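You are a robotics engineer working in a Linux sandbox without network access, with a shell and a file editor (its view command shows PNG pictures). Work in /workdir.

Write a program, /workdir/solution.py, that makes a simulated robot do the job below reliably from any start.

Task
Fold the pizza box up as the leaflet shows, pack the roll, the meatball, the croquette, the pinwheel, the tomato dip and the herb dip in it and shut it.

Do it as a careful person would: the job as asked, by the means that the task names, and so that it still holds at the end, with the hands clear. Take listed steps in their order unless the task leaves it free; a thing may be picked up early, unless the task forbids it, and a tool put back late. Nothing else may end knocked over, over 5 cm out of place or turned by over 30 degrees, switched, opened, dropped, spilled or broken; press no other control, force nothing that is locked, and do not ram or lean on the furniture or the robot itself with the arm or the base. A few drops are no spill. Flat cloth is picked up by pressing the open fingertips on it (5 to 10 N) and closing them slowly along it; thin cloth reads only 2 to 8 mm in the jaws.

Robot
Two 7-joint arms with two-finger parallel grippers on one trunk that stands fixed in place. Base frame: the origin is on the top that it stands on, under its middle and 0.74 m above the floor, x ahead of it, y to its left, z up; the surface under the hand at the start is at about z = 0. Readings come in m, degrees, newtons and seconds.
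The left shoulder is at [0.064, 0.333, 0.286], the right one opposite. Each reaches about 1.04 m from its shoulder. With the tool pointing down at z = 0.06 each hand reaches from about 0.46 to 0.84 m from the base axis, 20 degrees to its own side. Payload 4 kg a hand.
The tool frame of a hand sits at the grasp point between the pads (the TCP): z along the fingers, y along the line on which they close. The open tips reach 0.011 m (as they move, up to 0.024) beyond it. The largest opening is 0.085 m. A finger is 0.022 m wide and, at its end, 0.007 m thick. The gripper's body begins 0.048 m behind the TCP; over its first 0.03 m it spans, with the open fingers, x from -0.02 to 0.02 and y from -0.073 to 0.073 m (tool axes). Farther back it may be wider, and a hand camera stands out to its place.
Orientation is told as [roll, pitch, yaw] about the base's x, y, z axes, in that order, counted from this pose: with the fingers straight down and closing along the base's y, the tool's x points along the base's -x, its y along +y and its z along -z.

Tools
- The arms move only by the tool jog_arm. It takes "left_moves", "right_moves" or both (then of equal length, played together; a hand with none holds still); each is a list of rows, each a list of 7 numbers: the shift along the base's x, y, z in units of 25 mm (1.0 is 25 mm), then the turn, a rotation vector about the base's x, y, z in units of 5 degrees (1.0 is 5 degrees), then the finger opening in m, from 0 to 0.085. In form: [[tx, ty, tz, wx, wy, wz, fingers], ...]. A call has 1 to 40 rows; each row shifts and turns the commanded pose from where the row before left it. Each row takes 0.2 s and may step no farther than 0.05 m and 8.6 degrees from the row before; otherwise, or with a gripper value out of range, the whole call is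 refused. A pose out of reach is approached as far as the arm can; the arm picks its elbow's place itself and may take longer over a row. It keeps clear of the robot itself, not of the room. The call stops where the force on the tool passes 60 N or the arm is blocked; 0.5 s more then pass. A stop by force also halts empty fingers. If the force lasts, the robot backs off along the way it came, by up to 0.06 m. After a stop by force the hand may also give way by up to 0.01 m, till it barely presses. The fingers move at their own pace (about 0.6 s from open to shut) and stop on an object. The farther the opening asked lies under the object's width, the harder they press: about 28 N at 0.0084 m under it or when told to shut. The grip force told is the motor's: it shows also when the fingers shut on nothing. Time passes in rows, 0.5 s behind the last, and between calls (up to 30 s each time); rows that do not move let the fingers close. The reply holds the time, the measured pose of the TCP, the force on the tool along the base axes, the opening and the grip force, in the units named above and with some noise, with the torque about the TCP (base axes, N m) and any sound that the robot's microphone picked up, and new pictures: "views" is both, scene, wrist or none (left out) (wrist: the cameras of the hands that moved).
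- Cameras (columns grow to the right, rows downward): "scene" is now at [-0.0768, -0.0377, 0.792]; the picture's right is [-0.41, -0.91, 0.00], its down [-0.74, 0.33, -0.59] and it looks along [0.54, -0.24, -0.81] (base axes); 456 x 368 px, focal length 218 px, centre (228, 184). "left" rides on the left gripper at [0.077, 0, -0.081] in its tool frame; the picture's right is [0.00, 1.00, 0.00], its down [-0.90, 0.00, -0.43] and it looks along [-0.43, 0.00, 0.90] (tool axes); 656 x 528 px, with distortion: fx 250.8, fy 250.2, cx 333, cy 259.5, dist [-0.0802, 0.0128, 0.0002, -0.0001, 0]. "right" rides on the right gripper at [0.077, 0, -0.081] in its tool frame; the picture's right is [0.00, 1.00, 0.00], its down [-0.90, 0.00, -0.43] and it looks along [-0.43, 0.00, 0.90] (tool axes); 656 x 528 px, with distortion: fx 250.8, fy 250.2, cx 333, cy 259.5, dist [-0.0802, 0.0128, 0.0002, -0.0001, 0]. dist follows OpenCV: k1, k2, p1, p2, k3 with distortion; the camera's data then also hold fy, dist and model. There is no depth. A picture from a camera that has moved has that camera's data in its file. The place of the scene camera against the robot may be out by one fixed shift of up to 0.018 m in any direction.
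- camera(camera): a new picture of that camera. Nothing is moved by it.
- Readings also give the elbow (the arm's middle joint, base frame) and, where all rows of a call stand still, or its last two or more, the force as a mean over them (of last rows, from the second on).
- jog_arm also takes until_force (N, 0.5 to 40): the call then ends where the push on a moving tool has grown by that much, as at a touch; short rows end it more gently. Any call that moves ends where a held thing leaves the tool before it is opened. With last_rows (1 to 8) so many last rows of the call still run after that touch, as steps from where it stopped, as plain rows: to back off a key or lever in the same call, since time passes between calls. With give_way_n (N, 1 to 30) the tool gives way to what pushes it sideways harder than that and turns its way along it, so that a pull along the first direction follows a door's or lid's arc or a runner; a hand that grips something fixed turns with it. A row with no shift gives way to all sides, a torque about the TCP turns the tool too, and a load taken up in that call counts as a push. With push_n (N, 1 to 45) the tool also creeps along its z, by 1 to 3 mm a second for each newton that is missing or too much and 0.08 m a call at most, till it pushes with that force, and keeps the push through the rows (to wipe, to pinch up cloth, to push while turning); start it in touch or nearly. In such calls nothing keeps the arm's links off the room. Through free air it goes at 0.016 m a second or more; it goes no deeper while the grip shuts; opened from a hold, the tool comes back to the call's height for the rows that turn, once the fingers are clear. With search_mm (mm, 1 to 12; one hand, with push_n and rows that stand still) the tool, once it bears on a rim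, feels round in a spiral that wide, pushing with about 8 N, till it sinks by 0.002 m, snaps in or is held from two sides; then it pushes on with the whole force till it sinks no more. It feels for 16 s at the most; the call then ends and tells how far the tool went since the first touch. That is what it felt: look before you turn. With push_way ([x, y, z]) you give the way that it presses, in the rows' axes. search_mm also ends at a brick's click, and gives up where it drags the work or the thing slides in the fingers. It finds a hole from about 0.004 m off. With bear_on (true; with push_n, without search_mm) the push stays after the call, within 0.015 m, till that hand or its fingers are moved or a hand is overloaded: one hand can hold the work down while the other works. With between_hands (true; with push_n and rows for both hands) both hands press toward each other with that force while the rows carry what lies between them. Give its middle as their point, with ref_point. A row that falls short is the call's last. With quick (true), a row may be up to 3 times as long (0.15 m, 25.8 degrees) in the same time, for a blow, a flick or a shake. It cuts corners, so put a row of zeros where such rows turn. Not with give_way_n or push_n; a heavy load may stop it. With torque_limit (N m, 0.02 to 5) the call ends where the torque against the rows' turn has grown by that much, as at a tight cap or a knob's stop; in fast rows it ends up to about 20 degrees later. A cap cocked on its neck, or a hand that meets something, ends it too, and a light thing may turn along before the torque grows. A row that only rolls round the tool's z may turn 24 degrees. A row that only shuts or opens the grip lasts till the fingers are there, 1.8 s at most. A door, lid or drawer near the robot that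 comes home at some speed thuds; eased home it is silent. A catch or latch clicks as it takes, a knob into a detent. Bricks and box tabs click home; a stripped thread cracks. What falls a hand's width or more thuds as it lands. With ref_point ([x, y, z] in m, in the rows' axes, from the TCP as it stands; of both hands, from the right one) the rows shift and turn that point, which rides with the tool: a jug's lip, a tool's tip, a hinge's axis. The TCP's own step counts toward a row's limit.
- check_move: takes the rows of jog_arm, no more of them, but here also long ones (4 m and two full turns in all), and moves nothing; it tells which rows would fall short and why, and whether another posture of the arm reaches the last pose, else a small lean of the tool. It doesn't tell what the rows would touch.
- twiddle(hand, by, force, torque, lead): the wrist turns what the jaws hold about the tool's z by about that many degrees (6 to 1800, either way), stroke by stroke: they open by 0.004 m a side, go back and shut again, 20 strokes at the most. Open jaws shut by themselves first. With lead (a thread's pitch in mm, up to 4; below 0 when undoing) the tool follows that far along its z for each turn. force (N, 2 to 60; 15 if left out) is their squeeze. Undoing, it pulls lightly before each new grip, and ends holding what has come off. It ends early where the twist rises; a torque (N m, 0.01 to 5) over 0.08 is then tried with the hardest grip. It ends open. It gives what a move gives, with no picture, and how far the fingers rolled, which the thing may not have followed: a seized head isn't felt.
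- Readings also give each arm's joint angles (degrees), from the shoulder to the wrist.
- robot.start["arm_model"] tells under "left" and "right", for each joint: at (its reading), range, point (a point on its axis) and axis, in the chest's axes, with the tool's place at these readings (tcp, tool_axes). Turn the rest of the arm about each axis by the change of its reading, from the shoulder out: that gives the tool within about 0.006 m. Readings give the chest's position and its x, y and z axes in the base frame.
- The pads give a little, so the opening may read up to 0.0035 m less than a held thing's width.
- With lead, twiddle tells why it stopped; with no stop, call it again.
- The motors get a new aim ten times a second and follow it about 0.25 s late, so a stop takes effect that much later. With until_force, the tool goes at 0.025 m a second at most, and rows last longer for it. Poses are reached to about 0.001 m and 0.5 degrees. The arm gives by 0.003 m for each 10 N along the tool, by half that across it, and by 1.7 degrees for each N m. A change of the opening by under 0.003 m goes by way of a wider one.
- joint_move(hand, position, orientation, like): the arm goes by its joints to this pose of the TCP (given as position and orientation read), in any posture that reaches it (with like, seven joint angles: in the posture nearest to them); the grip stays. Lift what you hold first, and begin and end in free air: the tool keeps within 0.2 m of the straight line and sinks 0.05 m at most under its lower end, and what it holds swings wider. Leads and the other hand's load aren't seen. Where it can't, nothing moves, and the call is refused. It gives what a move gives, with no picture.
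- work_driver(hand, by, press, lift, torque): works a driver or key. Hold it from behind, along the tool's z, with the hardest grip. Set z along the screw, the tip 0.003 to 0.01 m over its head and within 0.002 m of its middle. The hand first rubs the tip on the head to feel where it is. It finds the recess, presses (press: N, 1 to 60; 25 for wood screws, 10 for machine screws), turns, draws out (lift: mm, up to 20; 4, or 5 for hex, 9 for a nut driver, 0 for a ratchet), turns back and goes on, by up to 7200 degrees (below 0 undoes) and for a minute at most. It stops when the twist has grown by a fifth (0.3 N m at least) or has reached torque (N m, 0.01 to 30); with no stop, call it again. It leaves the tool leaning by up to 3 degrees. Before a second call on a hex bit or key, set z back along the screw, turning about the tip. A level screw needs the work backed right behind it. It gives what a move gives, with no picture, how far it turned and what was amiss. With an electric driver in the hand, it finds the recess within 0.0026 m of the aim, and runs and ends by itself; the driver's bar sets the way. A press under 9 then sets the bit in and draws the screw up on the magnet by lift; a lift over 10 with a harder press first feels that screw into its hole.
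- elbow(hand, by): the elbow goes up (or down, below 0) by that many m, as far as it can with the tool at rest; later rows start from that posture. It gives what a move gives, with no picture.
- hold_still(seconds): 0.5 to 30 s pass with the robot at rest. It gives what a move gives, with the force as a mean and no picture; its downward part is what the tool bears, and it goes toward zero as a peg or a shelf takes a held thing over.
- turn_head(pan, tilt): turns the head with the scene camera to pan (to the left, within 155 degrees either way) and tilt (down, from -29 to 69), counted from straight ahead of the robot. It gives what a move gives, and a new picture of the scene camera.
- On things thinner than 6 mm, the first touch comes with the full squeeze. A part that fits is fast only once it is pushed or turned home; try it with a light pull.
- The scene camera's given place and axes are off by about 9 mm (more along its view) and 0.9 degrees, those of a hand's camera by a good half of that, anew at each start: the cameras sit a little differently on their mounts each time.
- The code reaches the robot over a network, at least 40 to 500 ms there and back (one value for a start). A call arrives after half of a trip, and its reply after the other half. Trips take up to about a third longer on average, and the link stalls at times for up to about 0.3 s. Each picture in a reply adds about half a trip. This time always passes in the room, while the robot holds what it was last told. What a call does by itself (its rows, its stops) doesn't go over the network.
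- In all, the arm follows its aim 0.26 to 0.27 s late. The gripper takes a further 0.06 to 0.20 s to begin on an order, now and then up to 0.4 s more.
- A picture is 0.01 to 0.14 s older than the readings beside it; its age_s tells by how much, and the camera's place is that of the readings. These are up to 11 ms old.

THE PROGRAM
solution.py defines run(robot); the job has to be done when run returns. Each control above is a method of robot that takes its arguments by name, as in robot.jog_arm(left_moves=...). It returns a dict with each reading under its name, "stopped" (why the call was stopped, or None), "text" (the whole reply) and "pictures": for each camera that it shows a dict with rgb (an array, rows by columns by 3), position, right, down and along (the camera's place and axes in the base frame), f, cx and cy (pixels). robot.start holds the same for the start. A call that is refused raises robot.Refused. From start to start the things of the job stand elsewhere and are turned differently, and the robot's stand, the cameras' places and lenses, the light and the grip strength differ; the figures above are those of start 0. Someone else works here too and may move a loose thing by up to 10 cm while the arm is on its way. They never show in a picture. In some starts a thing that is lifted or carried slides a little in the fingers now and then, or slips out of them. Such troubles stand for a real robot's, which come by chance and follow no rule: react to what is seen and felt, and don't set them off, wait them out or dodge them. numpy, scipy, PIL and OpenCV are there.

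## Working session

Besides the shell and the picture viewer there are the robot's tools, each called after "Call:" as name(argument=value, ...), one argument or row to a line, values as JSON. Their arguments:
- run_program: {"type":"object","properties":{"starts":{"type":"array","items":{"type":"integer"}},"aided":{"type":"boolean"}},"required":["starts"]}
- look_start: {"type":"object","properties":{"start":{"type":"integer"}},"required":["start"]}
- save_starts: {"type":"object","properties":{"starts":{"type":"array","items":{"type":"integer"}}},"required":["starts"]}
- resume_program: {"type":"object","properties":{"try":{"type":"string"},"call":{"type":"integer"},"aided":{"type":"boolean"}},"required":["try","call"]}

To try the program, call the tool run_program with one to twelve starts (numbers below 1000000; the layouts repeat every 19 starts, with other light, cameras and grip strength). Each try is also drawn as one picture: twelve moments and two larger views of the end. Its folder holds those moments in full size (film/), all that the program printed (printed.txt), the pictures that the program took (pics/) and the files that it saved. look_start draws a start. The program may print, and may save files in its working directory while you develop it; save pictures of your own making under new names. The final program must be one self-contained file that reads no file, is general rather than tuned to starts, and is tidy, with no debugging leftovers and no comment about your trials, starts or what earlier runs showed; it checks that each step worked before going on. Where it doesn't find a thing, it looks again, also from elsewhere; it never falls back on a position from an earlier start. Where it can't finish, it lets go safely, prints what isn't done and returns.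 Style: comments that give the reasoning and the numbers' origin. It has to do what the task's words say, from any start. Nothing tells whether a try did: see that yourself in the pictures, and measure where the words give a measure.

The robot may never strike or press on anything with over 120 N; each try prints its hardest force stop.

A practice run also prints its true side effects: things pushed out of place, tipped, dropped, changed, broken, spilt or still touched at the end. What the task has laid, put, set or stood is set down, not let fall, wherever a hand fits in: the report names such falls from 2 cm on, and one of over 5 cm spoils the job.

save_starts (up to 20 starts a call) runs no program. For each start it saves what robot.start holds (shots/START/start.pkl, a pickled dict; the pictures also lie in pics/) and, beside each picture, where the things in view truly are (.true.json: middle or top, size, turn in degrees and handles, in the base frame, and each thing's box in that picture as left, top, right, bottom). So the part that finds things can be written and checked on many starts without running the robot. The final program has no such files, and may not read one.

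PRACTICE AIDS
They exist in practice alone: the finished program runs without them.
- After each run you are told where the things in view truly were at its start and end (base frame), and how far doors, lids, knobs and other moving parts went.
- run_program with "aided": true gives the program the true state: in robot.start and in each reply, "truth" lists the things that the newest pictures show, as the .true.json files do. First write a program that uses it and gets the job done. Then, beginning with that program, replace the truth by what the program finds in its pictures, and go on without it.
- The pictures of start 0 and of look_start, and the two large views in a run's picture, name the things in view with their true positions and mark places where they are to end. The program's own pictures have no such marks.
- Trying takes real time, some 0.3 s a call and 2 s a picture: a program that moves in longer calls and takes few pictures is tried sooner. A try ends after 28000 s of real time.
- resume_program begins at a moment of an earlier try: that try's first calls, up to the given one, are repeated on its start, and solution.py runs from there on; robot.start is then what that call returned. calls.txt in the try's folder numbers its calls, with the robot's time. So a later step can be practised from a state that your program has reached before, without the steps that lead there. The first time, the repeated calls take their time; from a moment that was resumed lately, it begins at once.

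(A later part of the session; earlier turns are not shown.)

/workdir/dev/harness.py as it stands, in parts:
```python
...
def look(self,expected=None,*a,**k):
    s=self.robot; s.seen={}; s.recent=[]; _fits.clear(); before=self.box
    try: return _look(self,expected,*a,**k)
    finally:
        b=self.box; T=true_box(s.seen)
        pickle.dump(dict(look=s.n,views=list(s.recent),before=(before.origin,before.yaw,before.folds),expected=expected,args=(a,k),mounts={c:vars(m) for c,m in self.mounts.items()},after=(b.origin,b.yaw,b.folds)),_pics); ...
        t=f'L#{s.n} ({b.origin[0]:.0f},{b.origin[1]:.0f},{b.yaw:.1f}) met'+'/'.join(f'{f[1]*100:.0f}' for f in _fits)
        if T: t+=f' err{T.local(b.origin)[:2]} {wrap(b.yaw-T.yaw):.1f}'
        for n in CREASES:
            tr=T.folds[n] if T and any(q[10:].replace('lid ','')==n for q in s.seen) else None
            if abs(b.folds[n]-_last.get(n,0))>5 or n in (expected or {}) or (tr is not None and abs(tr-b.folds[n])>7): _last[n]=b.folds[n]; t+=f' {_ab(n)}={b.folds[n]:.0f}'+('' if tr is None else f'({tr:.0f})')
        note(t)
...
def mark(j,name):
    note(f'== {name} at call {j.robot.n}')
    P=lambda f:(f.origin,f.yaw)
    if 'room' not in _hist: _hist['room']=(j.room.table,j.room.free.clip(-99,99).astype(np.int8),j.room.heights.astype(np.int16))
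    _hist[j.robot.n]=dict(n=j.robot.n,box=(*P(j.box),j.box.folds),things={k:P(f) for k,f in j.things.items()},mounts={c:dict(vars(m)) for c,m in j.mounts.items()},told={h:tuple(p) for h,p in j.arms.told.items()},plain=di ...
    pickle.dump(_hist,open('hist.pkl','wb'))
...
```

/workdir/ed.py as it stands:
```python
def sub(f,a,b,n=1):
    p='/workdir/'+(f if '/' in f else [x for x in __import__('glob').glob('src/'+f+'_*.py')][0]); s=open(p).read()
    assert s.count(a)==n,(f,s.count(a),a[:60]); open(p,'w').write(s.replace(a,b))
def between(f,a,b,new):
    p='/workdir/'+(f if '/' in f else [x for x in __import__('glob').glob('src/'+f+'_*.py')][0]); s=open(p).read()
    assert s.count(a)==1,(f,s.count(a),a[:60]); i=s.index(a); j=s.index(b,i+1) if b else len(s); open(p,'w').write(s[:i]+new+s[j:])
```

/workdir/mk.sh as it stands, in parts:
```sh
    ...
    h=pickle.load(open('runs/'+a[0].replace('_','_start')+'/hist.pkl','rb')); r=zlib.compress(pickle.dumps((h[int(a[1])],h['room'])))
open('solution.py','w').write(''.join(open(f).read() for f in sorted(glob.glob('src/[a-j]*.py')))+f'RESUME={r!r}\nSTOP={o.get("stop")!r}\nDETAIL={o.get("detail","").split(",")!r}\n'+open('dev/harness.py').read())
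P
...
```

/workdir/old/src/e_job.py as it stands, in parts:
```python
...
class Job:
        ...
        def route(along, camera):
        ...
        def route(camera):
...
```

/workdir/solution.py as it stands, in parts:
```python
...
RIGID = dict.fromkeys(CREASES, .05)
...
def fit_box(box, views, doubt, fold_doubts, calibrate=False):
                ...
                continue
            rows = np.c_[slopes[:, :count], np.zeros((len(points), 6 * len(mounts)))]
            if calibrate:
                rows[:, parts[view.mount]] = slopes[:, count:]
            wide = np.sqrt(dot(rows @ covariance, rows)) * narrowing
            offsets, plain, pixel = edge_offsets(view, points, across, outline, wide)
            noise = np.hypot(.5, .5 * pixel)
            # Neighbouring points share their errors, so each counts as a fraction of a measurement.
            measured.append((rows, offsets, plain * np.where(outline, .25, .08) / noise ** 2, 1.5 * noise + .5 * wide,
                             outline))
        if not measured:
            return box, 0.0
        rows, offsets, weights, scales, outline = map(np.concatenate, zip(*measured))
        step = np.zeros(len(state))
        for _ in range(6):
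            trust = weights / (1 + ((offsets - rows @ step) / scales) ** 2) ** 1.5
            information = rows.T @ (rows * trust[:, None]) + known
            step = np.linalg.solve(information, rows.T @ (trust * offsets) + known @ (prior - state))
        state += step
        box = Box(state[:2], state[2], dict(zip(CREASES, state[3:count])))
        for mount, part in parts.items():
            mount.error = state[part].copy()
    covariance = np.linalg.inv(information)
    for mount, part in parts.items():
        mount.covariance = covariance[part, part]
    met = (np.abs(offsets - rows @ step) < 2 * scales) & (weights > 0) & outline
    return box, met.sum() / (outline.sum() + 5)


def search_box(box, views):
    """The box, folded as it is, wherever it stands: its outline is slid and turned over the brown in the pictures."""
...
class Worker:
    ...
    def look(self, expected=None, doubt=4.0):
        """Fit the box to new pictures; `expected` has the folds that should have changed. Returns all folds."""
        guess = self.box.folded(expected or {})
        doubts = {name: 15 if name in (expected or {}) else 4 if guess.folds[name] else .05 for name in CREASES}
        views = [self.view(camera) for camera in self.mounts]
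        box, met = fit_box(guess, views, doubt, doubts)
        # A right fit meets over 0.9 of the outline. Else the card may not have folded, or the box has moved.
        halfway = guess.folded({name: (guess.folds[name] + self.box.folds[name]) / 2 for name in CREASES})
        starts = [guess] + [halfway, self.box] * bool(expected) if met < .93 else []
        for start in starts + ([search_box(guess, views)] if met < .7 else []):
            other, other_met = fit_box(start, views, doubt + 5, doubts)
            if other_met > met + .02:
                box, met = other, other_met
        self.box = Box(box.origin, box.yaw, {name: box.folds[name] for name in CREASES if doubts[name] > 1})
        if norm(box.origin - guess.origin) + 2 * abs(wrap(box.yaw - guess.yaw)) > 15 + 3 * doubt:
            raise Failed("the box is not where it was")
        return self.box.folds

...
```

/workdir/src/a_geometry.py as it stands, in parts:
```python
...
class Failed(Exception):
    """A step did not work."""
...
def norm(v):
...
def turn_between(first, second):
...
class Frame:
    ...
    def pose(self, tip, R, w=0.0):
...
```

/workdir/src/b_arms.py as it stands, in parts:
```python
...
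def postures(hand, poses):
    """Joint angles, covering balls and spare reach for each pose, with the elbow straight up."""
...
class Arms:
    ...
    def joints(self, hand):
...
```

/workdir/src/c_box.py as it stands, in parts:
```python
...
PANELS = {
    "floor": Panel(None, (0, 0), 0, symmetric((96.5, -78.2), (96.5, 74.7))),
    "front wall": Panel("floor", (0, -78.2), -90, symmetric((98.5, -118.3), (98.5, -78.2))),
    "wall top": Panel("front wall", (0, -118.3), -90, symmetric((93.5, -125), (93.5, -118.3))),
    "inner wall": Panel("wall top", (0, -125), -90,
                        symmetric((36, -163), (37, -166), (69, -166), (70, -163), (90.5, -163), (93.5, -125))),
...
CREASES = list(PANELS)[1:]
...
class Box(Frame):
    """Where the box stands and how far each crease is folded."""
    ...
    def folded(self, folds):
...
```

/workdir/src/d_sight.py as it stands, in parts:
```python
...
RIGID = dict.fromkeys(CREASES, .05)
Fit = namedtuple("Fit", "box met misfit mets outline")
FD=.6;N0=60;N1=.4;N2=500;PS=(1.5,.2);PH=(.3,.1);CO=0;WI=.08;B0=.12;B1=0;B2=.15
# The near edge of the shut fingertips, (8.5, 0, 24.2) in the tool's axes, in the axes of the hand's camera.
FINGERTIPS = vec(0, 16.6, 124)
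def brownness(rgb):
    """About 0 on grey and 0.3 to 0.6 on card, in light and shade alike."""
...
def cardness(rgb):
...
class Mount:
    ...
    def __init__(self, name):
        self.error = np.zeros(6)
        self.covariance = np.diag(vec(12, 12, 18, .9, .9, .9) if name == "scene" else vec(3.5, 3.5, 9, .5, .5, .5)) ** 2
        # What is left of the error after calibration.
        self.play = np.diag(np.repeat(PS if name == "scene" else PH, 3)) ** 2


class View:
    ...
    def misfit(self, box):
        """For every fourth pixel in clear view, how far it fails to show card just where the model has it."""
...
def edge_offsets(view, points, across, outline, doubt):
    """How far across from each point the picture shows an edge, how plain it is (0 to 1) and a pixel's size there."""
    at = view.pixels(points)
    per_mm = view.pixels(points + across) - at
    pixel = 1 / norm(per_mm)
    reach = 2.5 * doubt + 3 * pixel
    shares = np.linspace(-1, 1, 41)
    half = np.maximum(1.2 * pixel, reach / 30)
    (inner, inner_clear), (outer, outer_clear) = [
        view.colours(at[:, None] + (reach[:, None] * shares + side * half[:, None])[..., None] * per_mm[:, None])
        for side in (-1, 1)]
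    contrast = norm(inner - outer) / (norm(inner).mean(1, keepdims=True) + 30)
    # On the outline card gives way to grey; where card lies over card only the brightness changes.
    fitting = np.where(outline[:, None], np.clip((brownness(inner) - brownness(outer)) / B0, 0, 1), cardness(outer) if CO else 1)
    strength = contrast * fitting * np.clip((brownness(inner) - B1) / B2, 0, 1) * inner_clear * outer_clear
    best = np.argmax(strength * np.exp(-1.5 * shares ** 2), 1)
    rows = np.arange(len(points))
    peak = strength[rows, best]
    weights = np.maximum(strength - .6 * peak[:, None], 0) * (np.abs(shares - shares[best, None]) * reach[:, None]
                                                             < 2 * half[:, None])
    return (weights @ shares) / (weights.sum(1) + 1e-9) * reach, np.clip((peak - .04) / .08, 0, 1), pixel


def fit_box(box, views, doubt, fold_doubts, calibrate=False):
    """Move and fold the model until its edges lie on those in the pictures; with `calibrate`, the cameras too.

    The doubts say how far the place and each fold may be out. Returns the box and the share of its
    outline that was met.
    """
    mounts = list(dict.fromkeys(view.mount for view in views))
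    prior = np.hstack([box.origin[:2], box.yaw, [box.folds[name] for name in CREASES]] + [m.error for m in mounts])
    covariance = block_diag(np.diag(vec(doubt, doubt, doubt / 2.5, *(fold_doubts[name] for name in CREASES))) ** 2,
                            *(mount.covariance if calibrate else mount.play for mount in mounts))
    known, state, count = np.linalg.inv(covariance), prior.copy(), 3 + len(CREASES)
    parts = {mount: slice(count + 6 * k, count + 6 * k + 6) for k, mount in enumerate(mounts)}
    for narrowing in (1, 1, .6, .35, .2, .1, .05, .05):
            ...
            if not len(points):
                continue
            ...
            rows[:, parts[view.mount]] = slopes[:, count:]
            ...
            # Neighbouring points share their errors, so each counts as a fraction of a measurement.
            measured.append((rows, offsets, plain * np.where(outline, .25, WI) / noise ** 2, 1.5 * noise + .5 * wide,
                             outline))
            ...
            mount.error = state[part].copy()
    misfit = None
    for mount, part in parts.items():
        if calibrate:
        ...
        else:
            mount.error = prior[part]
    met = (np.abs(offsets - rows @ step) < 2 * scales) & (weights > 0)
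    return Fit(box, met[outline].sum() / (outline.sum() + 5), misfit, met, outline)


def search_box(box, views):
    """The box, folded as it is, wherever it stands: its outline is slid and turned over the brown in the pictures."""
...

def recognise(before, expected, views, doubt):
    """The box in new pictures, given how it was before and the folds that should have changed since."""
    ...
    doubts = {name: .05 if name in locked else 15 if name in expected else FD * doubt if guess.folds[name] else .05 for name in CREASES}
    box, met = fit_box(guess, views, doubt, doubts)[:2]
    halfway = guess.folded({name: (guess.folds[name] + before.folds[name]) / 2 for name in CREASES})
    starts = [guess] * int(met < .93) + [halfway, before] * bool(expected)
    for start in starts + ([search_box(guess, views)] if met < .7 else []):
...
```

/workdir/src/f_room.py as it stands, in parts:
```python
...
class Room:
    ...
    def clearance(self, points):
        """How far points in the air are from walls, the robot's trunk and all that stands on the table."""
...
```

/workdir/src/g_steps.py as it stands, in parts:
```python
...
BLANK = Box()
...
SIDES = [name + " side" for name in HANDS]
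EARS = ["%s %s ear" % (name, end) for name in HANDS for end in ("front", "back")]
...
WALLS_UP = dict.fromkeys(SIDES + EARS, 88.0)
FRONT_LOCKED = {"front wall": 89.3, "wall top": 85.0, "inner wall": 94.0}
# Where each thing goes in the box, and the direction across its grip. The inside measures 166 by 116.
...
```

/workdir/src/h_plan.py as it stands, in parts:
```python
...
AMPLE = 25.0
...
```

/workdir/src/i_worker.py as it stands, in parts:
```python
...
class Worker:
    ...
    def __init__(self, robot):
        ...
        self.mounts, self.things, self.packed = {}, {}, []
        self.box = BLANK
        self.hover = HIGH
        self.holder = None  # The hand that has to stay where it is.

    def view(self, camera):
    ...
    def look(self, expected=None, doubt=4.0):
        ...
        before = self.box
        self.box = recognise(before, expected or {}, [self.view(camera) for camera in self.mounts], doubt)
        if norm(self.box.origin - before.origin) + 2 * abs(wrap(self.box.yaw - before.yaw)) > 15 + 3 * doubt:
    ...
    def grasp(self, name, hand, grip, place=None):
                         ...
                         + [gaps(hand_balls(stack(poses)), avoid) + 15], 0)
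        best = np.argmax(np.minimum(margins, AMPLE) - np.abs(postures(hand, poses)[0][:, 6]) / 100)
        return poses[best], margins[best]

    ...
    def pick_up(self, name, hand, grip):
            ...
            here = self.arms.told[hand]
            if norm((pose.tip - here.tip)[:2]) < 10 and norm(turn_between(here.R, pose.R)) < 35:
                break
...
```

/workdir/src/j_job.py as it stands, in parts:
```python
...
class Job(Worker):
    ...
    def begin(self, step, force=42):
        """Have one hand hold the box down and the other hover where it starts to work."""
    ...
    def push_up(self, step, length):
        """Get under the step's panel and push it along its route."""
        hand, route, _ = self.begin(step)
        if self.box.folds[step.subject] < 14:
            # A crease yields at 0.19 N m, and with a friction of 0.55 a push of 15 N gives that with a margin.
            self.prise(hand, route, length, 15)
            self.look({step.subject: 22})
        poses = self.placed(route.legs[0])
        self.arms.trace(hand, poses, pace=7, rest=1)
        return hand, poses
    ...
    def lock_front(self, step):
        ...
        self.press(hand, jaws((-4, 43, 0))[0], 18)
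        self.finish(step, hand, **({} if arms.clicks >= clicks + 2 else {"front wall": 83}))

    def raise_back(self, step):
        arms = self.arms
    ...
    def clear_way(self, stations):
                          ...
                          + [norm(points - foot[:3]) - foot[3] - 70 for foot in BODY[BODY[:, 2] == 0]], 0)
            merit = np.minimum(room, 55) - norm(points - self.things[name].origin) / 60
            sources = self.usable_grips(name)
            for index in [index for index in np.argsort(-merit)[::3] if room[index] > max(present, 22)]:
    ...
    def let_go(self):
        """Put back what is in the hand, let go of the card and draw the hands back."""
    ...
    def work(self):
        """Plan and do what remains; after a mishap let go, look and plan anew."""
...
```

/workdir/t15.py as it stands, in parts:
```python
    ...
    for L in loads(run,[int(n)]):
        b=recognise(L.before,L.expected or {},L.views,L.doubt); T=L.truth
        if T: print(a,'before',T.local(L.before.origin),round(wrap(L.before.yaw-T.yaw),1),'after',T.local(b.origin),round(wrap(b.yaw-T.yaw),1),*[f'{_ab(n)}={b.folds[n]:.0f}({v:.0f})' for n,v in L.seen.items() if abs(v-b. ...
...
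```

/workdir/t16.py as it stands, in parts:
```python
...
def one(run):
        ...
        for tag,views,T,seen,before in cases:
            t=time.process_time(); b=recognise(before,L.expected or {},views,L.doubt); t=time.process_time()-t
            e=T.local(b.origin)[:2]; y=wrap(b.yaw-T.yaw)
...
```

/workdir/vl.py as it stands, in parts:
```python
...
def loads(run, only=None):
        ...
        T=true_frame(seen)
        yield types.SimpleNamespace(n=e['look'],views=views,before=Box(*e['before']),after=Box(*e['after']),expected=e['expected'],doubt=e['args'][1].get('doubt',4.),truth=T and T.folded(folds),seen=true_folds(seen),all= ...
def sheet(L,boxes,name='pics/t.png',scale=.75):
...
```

```bash
cd /workdir && kill -- -$(cat /tmp/bash_jobs.1000/467a4107d810/pid); sed -i 's/FD=.6;N0=60/FD=.6;N0=30/' src/d_sight.py; python3 t15.py 056_8:502 056_8:637 056_4:180
```

```text
056_8:502 before [-0.2 -1.9  0. ] 0.0 after [-0.1  8.9  0. ] -0.1 LFE=86(90) WT=85(81) IW=94(98) RBE=99(91)
056_8:637 before [-0.4 -0.8  0. ] -0.1 after [-0.6  0.1  0. ] -0.1 F=94(100)
056_4:180 before [-29.4  11.8   0. ] -17.1 after [ 0.2 -0.9  0. ] -0.0 LFE=-11(0) LS=60(40) RFE=5(-33) LBE=-9(-4)
```

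View /workdir/pics/t.png

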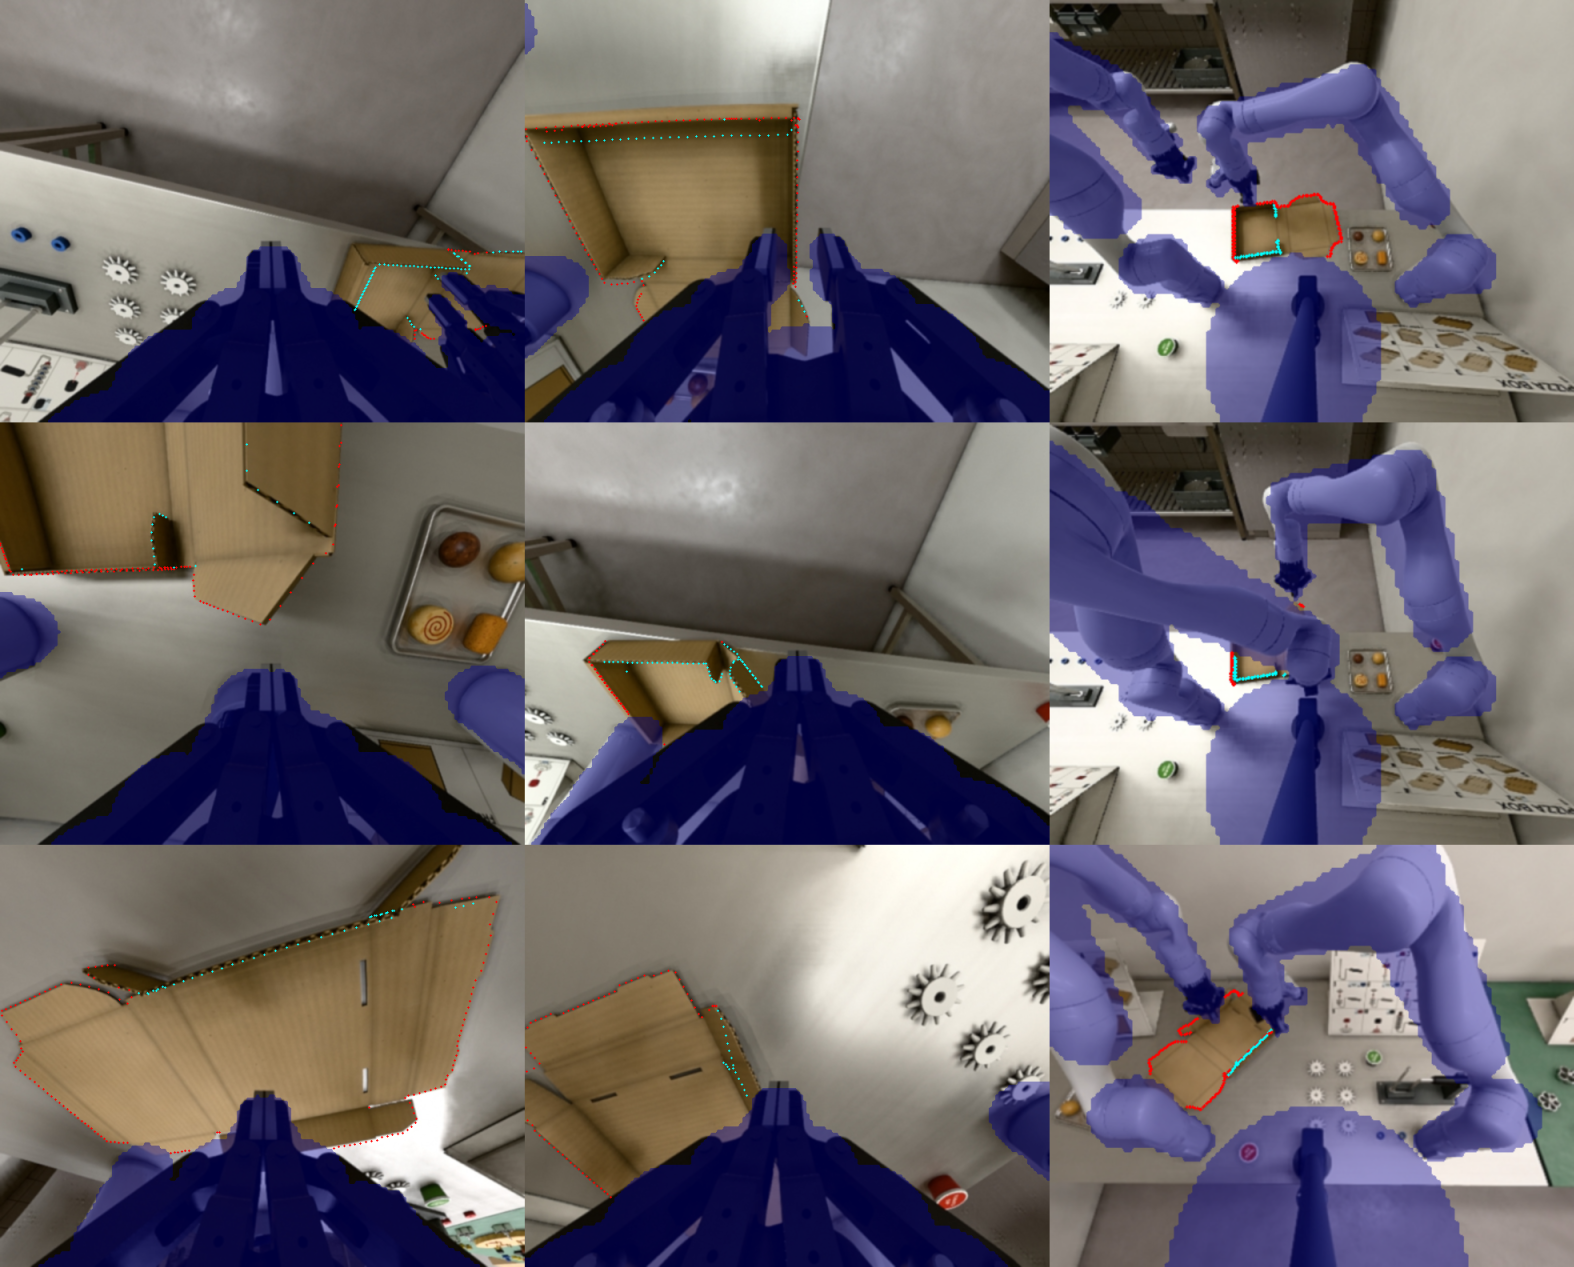

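```bash
cd /workdir && cat > e1.py <<'E'
from ed import *
sub('d','''    (inner, inner_clear), (outer, outer_clear) = [''','''    (inner, inner_clear), (outer, outer_clear), (beyond, _) = [''')
sub('d','for side in (-1, 1)]','for side in (-1, 1, 3)]')
between('d','    fitting = np.where(outline[:, None]','    best = np.argmax','''    greying = np.clip((brownness(inner) - brownness(outer)) / .12, 0, 1) * (1 - BY * cardness(beyond))
    strength = (contrast * np.where(outline[:, None], greying, 1) * np.clip(brownness(inner) / .15, 0, 1)
                * inner_clear * outer_clear)
''')
sub('d','box, met = fit_box(guess, views, doubt, doubts)[:2]','box, met = fit_box(guess, views, D0, doubts)[:2]')
sub('d','[guess] * int(met < .93) +','[guess] +')
sub('d','FD=.6;','BY=.8;D0=2.5;FD=.6;')
E
python3 e1.py; for v in "N0=30" "BY=.5;NEG=0" "N0=15;NEG=0"; do echo "== $v"; timeout 250 python3 t16.py "$v" ; done
```

```text
== N0=30
pose mean 0.80 p90 1.23 p98 1.62 max 4.0 | folds mean 1.97 p95 4.4 | t 0.70
POS 056_8:644 e4.0 ; 056_4:180 e0.9 LS=62(40); 056_4:203 e1.0 LFE=64(-1) LS=96(28);
NEG 15 of 109 8:217 LBE=89(-35); 8:262 RBE=68(-36); 8:609 F=281(32); 8:625 F=83(46); 0:175 LFE=78(-33); 0:186 LBE=88(-33); 0:390 FW=56(24); 11:268 RBE=83(-33); 17:195 LFE=83(-32); 17:206 LBE=88(-32); 17:227 RFE=72(-31); 17:247 RBE=30(-31); 14:186 LBE=53(-34); 14:221 RBE=65(-34);
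== BY=.5;NEG=0
pose mean 0.80 p90 1.24 p98 1.63 max 4.4 | folds mean 1.95 p95 4.4 | t 0.70
POS 056_8:644 e4.4 ; 056_4:180 e0.6 RFE=5(-33); 056_4:203 e1.0 LFE=64(-1) LS=96(28);
NEG 0 of 0
== N0=15;NEG=0
pose mean 0.80 p90 1.23 p98 1.62 max 4.0 | folds mean 1.97 p95 4.5 | t 0.74
POS 056_8:644 e4.0 ; 056_4:180 e0.9 LS=62(40); 056_4:203 e1.0 LFE=64(-1) LS=96(28);
NEG 0 of 0
```

```bash
cd /workdir && cat > e1.py <<'E'
from ed import *
between('d','Fit = namedtuple','# The near edge','')
sub('d','np.repeat(PS if name == "scene" else PH, 3)','np.repeat((1.5, .2) if name == "scene" else (.3, .1), 3)')
sub('d','(1 - BY * cardness','(1 - .8 * cardness')
sub('d','.25, WI)','.25, .08)')
sub('d','    misfit = None\n','')
between('d','    met = (np.abs(offsets','def search_box','''    met = (np.abs(offsets - rows @ step) < 2 * scales) & (weights > 0) & outline
    return box, met.sum() / (outline.sum() + 5)


''')
sub('d','''on those in the pictures; with `calibrate`, the cameras too.

    The doubts say how far the place and each fold may be out. Returns the box and the share of its
    outline that was met.''','''on those in the pictures.

    The doubts say how far the place and each fold may be out. With `calibrate` the cameras keep their
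    corrections. Returns the box and the share of its outline that was met.''')
between('d','def recognise',None,'''def recognise(before, expected, fixed, views, doubt):
    """The box in new pictures, given how it was, the folds that should have changed since and those that can't."""
    before = before.folded(fixed)
    guess = before.folded({**expected, **fixed})
    loose = {name: 15 if name in expected else .6 * doubt for name in CREASES if guess.folds[name] and name not in fixed}
    box, met = fit_box(guess, views, 2.5, {**RIGID, **loose})
    # The box may have moved farther, or the card may not have folded. Wrong edges can pass for right ones,
    # so another fit has to explain plainly more of the pictures' area.
    halfway = guess.folded({name: (guess.folds[name] + before.folds[name]) / 2 for name in CREASES})
    for start in [guess] + [halfway, before] * bool(expected) + ([search_box(guess, views)] if met < .7 else []):
        other, other_met = fit_box(start, views, doubt + 5, {**RIGID, **loose})
        gain = np.concatenate([view.misfit(box) - view.misfit(other) for view in views])
        if gain.sum() > 20 + .4 * np.abs(gain).sum() - 500 * (other_met - met):
            box, met = other, other_met
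    return Box(box.origin, box.yaw, {**fixed, **{name: box.folds[name] for name in loose}})

''')
sub('i','recognise(before, expected or {}, [self.view','recognise(before, expected or {}, self.fixed, [self.view')
sub('i','''        self.box = BLANK
''','''        self.box = BLANK
        self.fixed = {}  # The folds that are locked.
''')
sub('g','FRONT_LOCKED = {"front wall": 89.3, "wall top": 85.0, "inner wall": 94.0}','FRONT_LOCKED = {**dict.fromkeys(SIDES + EARS[::2], 89.0), "front wall": 89.3, "wall top": 85.0, "inner wall": 94.0}')
sub('j','''{"front wall": 83}))
''','''{"front wall": 83}))
        self.fixed = FRONT_LOCKED
''')
sub('dev/harness.py',"plain=dict(done=list(j.done),","plain=dict(packed=list(j.packed),fixed=j.fixed,done=list(j.done),")
sub('dev/harness.py',"expected=expected,args","expected=expected,fixed=self.fixed,args")
sub('./vl.py',"expected=e['expected'],","expected=e['expected'],fixed=e.get('fixed',{}),")
sub('./t16.py',"L.expected or {},views","L.expected or {},L.fixed,views")
sub('./t15.py',"L.expected or {},L.views","L.expected or {},L.fixed,L.views")
E
python3 e1.py; ./lc 056_8 28 70 all | cut -c1-170; cat runs/056_start8/printed.txt | head -20
```

```text
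.#28 approach l[547.2 175.7 350.3] JM[-64 2 7 92 0 86 -19]
.#30 approach l[362.1 -53.3 350.3] JM[-17 -3 -2 97 0 86 104]
T#30 rol(233,-249)e1.9 mea(232,-176)e1.4 cro(154,-249)e1.1y-1 pin(152,-178)e2.0 her(232,406)e1.5 tom(187,310)e1.7
T#30 rol(233,-249)e1.9 mea(232,-176)e1.4 cro(154,-249)e1.1y-1 pin(153,-178)e1.9
== survey at call 30
PLAN 38s (192,66,74) 1 | (252,66,20) 10 | (252,206,-172) 5 | (252,26,20) 8
.#31 approach l[362.3 -53.1 350.5] w65.1 F[0.5 0.1 0.4] 
.#32 approach l[338.1 52.9 90.3] JM[-24 20 1 133 -1 45 -1]
T#33 her(233,408)e2.5
.#34 pick_up l[339.7 51.9 45.6] w65.1 F[-0.1 -0.2 -0.2] 
.#35 lower l[340.3 52.6 19.3] w65.1 F[0.7 1. -0.5] 
.#36 pick_up l[339.7 53.1 16.] w48.6 F[-0. 0.1 0.2] 
.#37 carry l[418.2 335.2 287.7] w48.6 F[-0.8 0.6 -0.7] 
.#38 carry l[239.5 378.6 200.6] w48.6 F[0.3 0.3 -1.6] 
.#39 set_down l[239.8 378.8 200.8] w48.6 F[0.1 0.3 -0.4] 
.#40 lower l[239.4 379.2 24.1] w48.6 F[-0.2 -0.1 0.1] 
!#41 lower l[239.3 379.9 15.9] w48.6 F[-0.6 0.3 1.2] stopped in row 10 (left hand): the force on the tool changed by as much as was asked; 
.#42 set_down l[239.9 380.4 18.1] w60.2 F[0.8 0.2 0.3] 
.#43 rise l[240.4 380.9 89.7] w60.2 F[-0.9 -0.1 -1.1] 
.#44 approach r[-409.6 -269.1 350.9] w65.2 F[0.4 -0.1 0.4] 
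.#45 approach r[234.2 69.6 89.8] JM[79 57 1 51 -1 72 -35]
T#46 tom(187,311)e0.7
.#47 approach r[157.7 -3.5 193.9] JM[72 40 1 66 0 74 -29]
.#48 approach r[233.8 44.4 173.] JM[76 54 -1 43 1 84 30]
.#49 approach r[235.2 71.5 89.6] JM[78 57 -1 50 1 72 27]
T#50 tom(186,311)e0.2
.#51 approach r[158.9 -1.9 193.3] JM[71 40 -3 65 2 74 33]
.#52 approach r[233.3 45.5 173.4] JM[76 54 0 43 0 84 -25]
.#53 approach r[234.5 71.2 89.7] JM[79 58 0 50 0 73 -27]
T#54 tom(187,312)e1.0
-#55 pick_up r[235.2 70.8 45.1] w65.2 F[0.3 -1.3 -1.6] 
.#56 lower r[234.8 70.2 16.4] w65.2 F[0.3 0.6 -0.5] 
.#57 pick_up r[234.9 70.5 13.2] w47.5 F[0.4 0.5 0.4] 
.#58 carry r[61. -271. 28.4] w47.5 F[0.8 0.2 -0.1] 
.#59 carry r[-272. -375.1 28.8] w47.1 F[-0.4 0.6 -1.1] 
.#60 carry r[-489.8 -238.5 28.3] w47.1 F[-0.6 -0.6 0.] 
.#61 set_down r[-489.6 -238.7 28.2] w47.1 F[0.3 -0.4 -1.1] 
.#62 lower r[-489.7 -239.4 21.4] w47.1 F[-0.2 -0.1 1.3] 
!#63 lower r[-489.3 -238.9 15.7] w47.1 F[0.2 0.7 0.6] stopped in row 7 (right hand): the force on the tool changed by as much as was asked; 
.#64 set_down r[-489.4 -238.8 18.] w58.9 F[0.5 0.2 0.7] 
.#65 rise r[-488.2 -238.1 90.6] w58.9 F[0.5 -1.2 0.6] 
== cleared at call 65
.#66 approach r[-488.9 -238.2 90.2] F[-0.6 1.1 0.1] 
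.#67 approach r[54.9 0.2 74.8] JM[45 38 -3 111 -55 43 132]
L#70 (191,66,74.3) met97 err[-0.6 -0.1] -0.1
Trying again: the left side rests at only 41 degrees
Trying again: the fingers slipped off the card's edge
Trying again: the left wing rests at only 6 degrees
Trying again: the fingers slipped off the card's edge
Trying again: a move was stopped: stopped in row 26 (left hand): the held thing left the tool; the commanded pose is now the measured one
Trying again: there is no place where the arms can pack the herb dip
Trying again: there is no place where the arms can pack the herb dip
```

```bash
cd /workdir && ./lc 056_8 636 720 all | cut -c1-170; python3 - <<'E'
import json,glob
t=json.load(open(sorted(glob.glob('shots/8/pics/*scene.true.json'))[0]))
t=t if isinstance(t,list) else t.get('things',t)
for x in t:
    if not x['name'].startswith('pizza box '): print({k:v for k,v in x.items() if k not in('box',)})
E
```

```text
L#637 (252,193,-170.9) met94 err[-1. 0.3] -0.1 FW=100 L=8(9)
.#638 fold_wings l[160.2 170.3 71.5] F[0.2 -0.5 -0.2] r[-160.2 170.4 70.9] w0.0 F[0.1 0.2 0.4] 
.#639 rise l[160. 171.4 110.5] F[-0.1 0.2 0.6] 
.#640 rise r[-160.2 170.4 69.8] F[-0.2 -1.5 0.] 
.#641 rise r[-160.3 171.4 110.4] F[-0.2 0.7 0.2] 
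L#644 (249,196,-170.1) met92/94/94/94 err[-0.6 0.2] 0.0 LW=44(47) RW=46(45)
== fold in the wings at call 644
.#645 retreat l[178.4 101.7 198.7] JM[89 2 -4 122 9 58 -107]
.#646 retreat l[-182. -7.3 403.4] JM[18 9 4 74 -1 97 -119]
.#647 retreat l[-208.6 8.3 329.6] JM[15 13 0 82 0 84 -120]
.#648 approach r[-160.3 177.2 110.3] w26.6 F[-0.5 -0.1 0.4] 
.#649 approach r[-159.7 176. 139.9] JM[42 42 -1 71 -4 73 -32]
.#650 approach r[90.3 -12.1 108.4] JM[80 39 2 83 -1 58 -158]
.#651 approach r[96.4 -0.1 74.6] JM[80 41 2 88 -2 51 -158]
L#654 (248,195,-170.0) met95 err[-0.2 0.7] -0.0 FW=100(89) WT=79(91) IW=113(88) F=99
.#655 move_box r[96. -0. 15.2] w26.6 F[0.2 0.7 -0.3] 
.#656 move_box r[95.9 0.1 14.7] w3.0 F[-0. -0.2 0.4] 
.#657 move_box r[35.9 187.9 15.1] w3.0 F[-0.1 0.1 0.2] 
.#658 move_box r[-69.7 143.4 14.9] w3.0 F[-0.3 -0.4 0.5] 
.#659 move_box r[-69.6 143.3 15.3] w25.8 F[0.5 0.6 0.4] 
.#660 rise r[97.6 0.7 75.1] w25.8 F[0.3 -0. -0.3] 
L#663 (252,30,21.1) met97 err[0.5 -0.8] 0.1 FW=90(89) WT=84(91) IW=117(88)
== moved at call 663
.#664 rise r[95.9 0.8 90.9] w25.8 F[-0.1 0.3 0.2] 
.#665 approach r[96.5 0.6 90.5] w64.7 F[0.6 -0.3 -0.3] 
.#666 approach r[-145.8 -480.4 90.5] JM[-32 16 -1 135 1 30 91]
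T#667 tom(289,-469)e1.6
.#668 pick_up r[-146. -479.6 44.9] w64.7 F[0. 0. 1.1] 
.#669 lower r[-146.9 -479. 16.4] w64.7 F[0.3 0.2 -0.5] 
.#670 pick_up r[-147. -478.8 13.] w48.5 F[0.2 0.2 1.3] 
.#671 carry r[59.1 -147.4 50.6] w48.5 F[-0.5 -0.2 0.] 
.#672 carry r[-0.9 30.2 34.9] w48.5 F[0.2 0.2 0.9] 
L#675 (252,31,21.1) met97 err[0.7 -0.1] 0.1 IW=118(88) F=93
.#676 set_down r[-1. 30.5 34.5] w48.5 F[-0.2 0.2 -0.2] 
.#677 lower r[-0.4 30. 24.4] w48.5 F[0.1 -0.1 -0.9] 
!#678 lower r[0.2 30.6 16.3] w48.5 F[-0.2 0.9 -0.1] stopped in row 10 (right hand): the force on the tool changed by as much as was asked; 
.#679 set_down r[0.2 30.6 18.7] w59.9 F[0.1 -0.3 -0.6] 
.#680 rise r[0.1 30. 90.9] w59.9 F[-0.4 0.3 0.4] 
== pack the tomato dip at call 680
.#681 retreat r[164.5 -194.1 129.8] JM[28 32 -2 93 1 54 60]
.#682 approach l[259.2 106.5 330.1] w65.1 F[0.1 0.2 -1.2] 
.#683 approach l[331.2 135.7 412.4] JM[9 20 4 59 -1 101 -111]
.#684 approach l[-165.5 425.5 197.2] JM[-132 -7 4 135 10 68 26]
.#685 approach l[-205.9 470.9 89.9] JM[-137 18 4 138 14 40 24]
T#686 her(-110,400)e2.0
.#687 pick_up l[-206.2 473.6 44.7] w65.1 F[0.9 -1. -0.7] 
.#688 lower l[-205.7 473.4 19.3] w65.1 F[-0.6 -0.3 -0.4] 
.#689 pick_up l[-205.8 472.4 16.1] w48.6 F[0.8 0.2 -0.5] 
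!#690 carry l[-186.9 549.9 273.] F[-0.8 -0.7 0.2] heard: thud stopped in row 26 (left hand): the held thing left the tool; 
FAILED #690 pack the herb dip : a move was stopped: stopped in row 26 (left hand): the held thing left the tool; 
L#693 (255,26,22.2) met82/82 err[0.3 -1.7] -0.3 FW=81(89) WT=79(91) IW=112(88)
L#696 (255,26,22.2) met82/83 err[0.2 -2.5] -0.3 FW=82(89) WT=78(91) IW=112(88)
L#699 (255,26,22.2) met82/83 err[0.2 -2.5] -0.3 FW=82(89) WT=77(91) IW=112(88)
EXC Failed('there is no place where the arms can pack the herb dip') ['work:1975', 'plan_stations:2061', 'plan_stations:1337']
END cpu 217 mem 349
{'name': 'pizza box', 'centre': [0.193, 0.066, 0.002], 'size': [0.193, 0.153, 0.003], 'yaw': 74.0, 'tilt': 0, 'foot_top_z': [0.0, 0.003]}
{'name': 'roll', 'centre': [0.234, -0.247, 0.019], 'size': [0.042, 0.042, 0.03], 'yaw': -4.0, 'tilt': 0, 'foot_top_z': [0.004, 0.035]}
{'name': 'meatball', 'centre': [0.232, -0.175, 0.019], 'size': [0.035, 0.035, 0.03], 'yaw': -4.0, 'tilt': 0, 'foot_top_z': [0.004, 0.034]}
{'name': 'croquette', 'centre': [0.154, -0.248, 0.017], 'size': [0.046, 0.027, 0.025], 'yaw': -4.0, 'tilt': 0, 'foot_top_z': [0.004, 0.029]}
{'name': 'pinwheel', 'centre': [0.152, -0.176, 0.014], 'size': [0.043, 0.043, 0.02], 'yaw': -4.0, 'tilt': 0, 'foot_top_z': [0.004, 0.025]}
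{'name': 'tomato dip', 'centre': [0.186, 0.311, 0.015], 'size': [0.049, 0.049, 0.03], 'yaw': 104.0, 'tilt': 0, 'foot_top_z': [0.0, 0.03]}
{'name': 'herb dip', 'centre': [0.231, 0.407, 0.015], 'size': [0.049, 0.049, 0.03], 'yaw': 86.0, 'tilt': 0, 'foot_top_z': [0.0, 0.03]}
{'name': 'baking tray', 'centre': [0.193, -0.212, 0.006], 'size': [0.14, 0.16, 0.011], 'yaw': 91.0, 'tilt': 0, 'foot_top_z': [0.0, 0.011]}
```

```bash
cd /workdir && cat > e1.py <<'E'
from ed import *
sub('j','''            merit = np.minimum(room, 55) - norm(points - self.things[name].origin) / 60
''','''            merit = np.minimum(room, 45) - norm(points - self.things[name].origin) / 60
            for end in (self.things[name].origin, last.origin):
                # Where nothing tall stands on the way there and on to the box, the dip can be carried low.
                merit += .5 * np.minimum(self.room.clearance(np.linspace(points, end, 25) + 60 * Z).min(0), 35)
''')
sub('i','''        best = np.argmax(np.minimum(margins, AMPLE) - np.abs(postures(hand, poses)[0][:, 6]) / 100)
''','''        roll = postures(hand, poses)[0][:, 6]
        best = np.argmax(np.minimum(margins, 15) - np.abs(roll) / 100 - np.abs(roll - self.arms.joints(hand)[6]) / 50)
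''')
sub('i','''            if norm((pose.tip - here.tip)[:2]) < 10 and norm(turn_between(here.R, pose.R)) < 35:''','''            if norm((pose.tip - here.tip)[:2]) < 10 and norm(turn_between(here.R, pose.R)) < 70:''')
sub('j','''        hand, route, _ = self.begin(step)
        stroke, back = map(self.placed, route.legs)
''','''        hand, route, _ = self.begin(step)
        side = PANELS[step.subject].parent
        if self.box.folds[side] < 60:
            self.done = [name for name in self.done if side not in name]
            raise Failed("the %s has sunk" % side)
        stroke, back = map(self.placed, route.legs)
''')
E
python3 e1.py; cat > src/k_run.py <<'E'
def run(robot):
    job = Job(robot)
    try:
        job.work()
    except (Failed, robot.Refused) as failure:
        print("Giving up:", failure)
        print("Not done:", "; ".join(job.undone()))
    try:
        job.let_go()
    except (Failed, robot.Refused) as failure:
        print("The hands could not be drawn back:", failure)
E
./mk.sh
```

```text
(no output)
```

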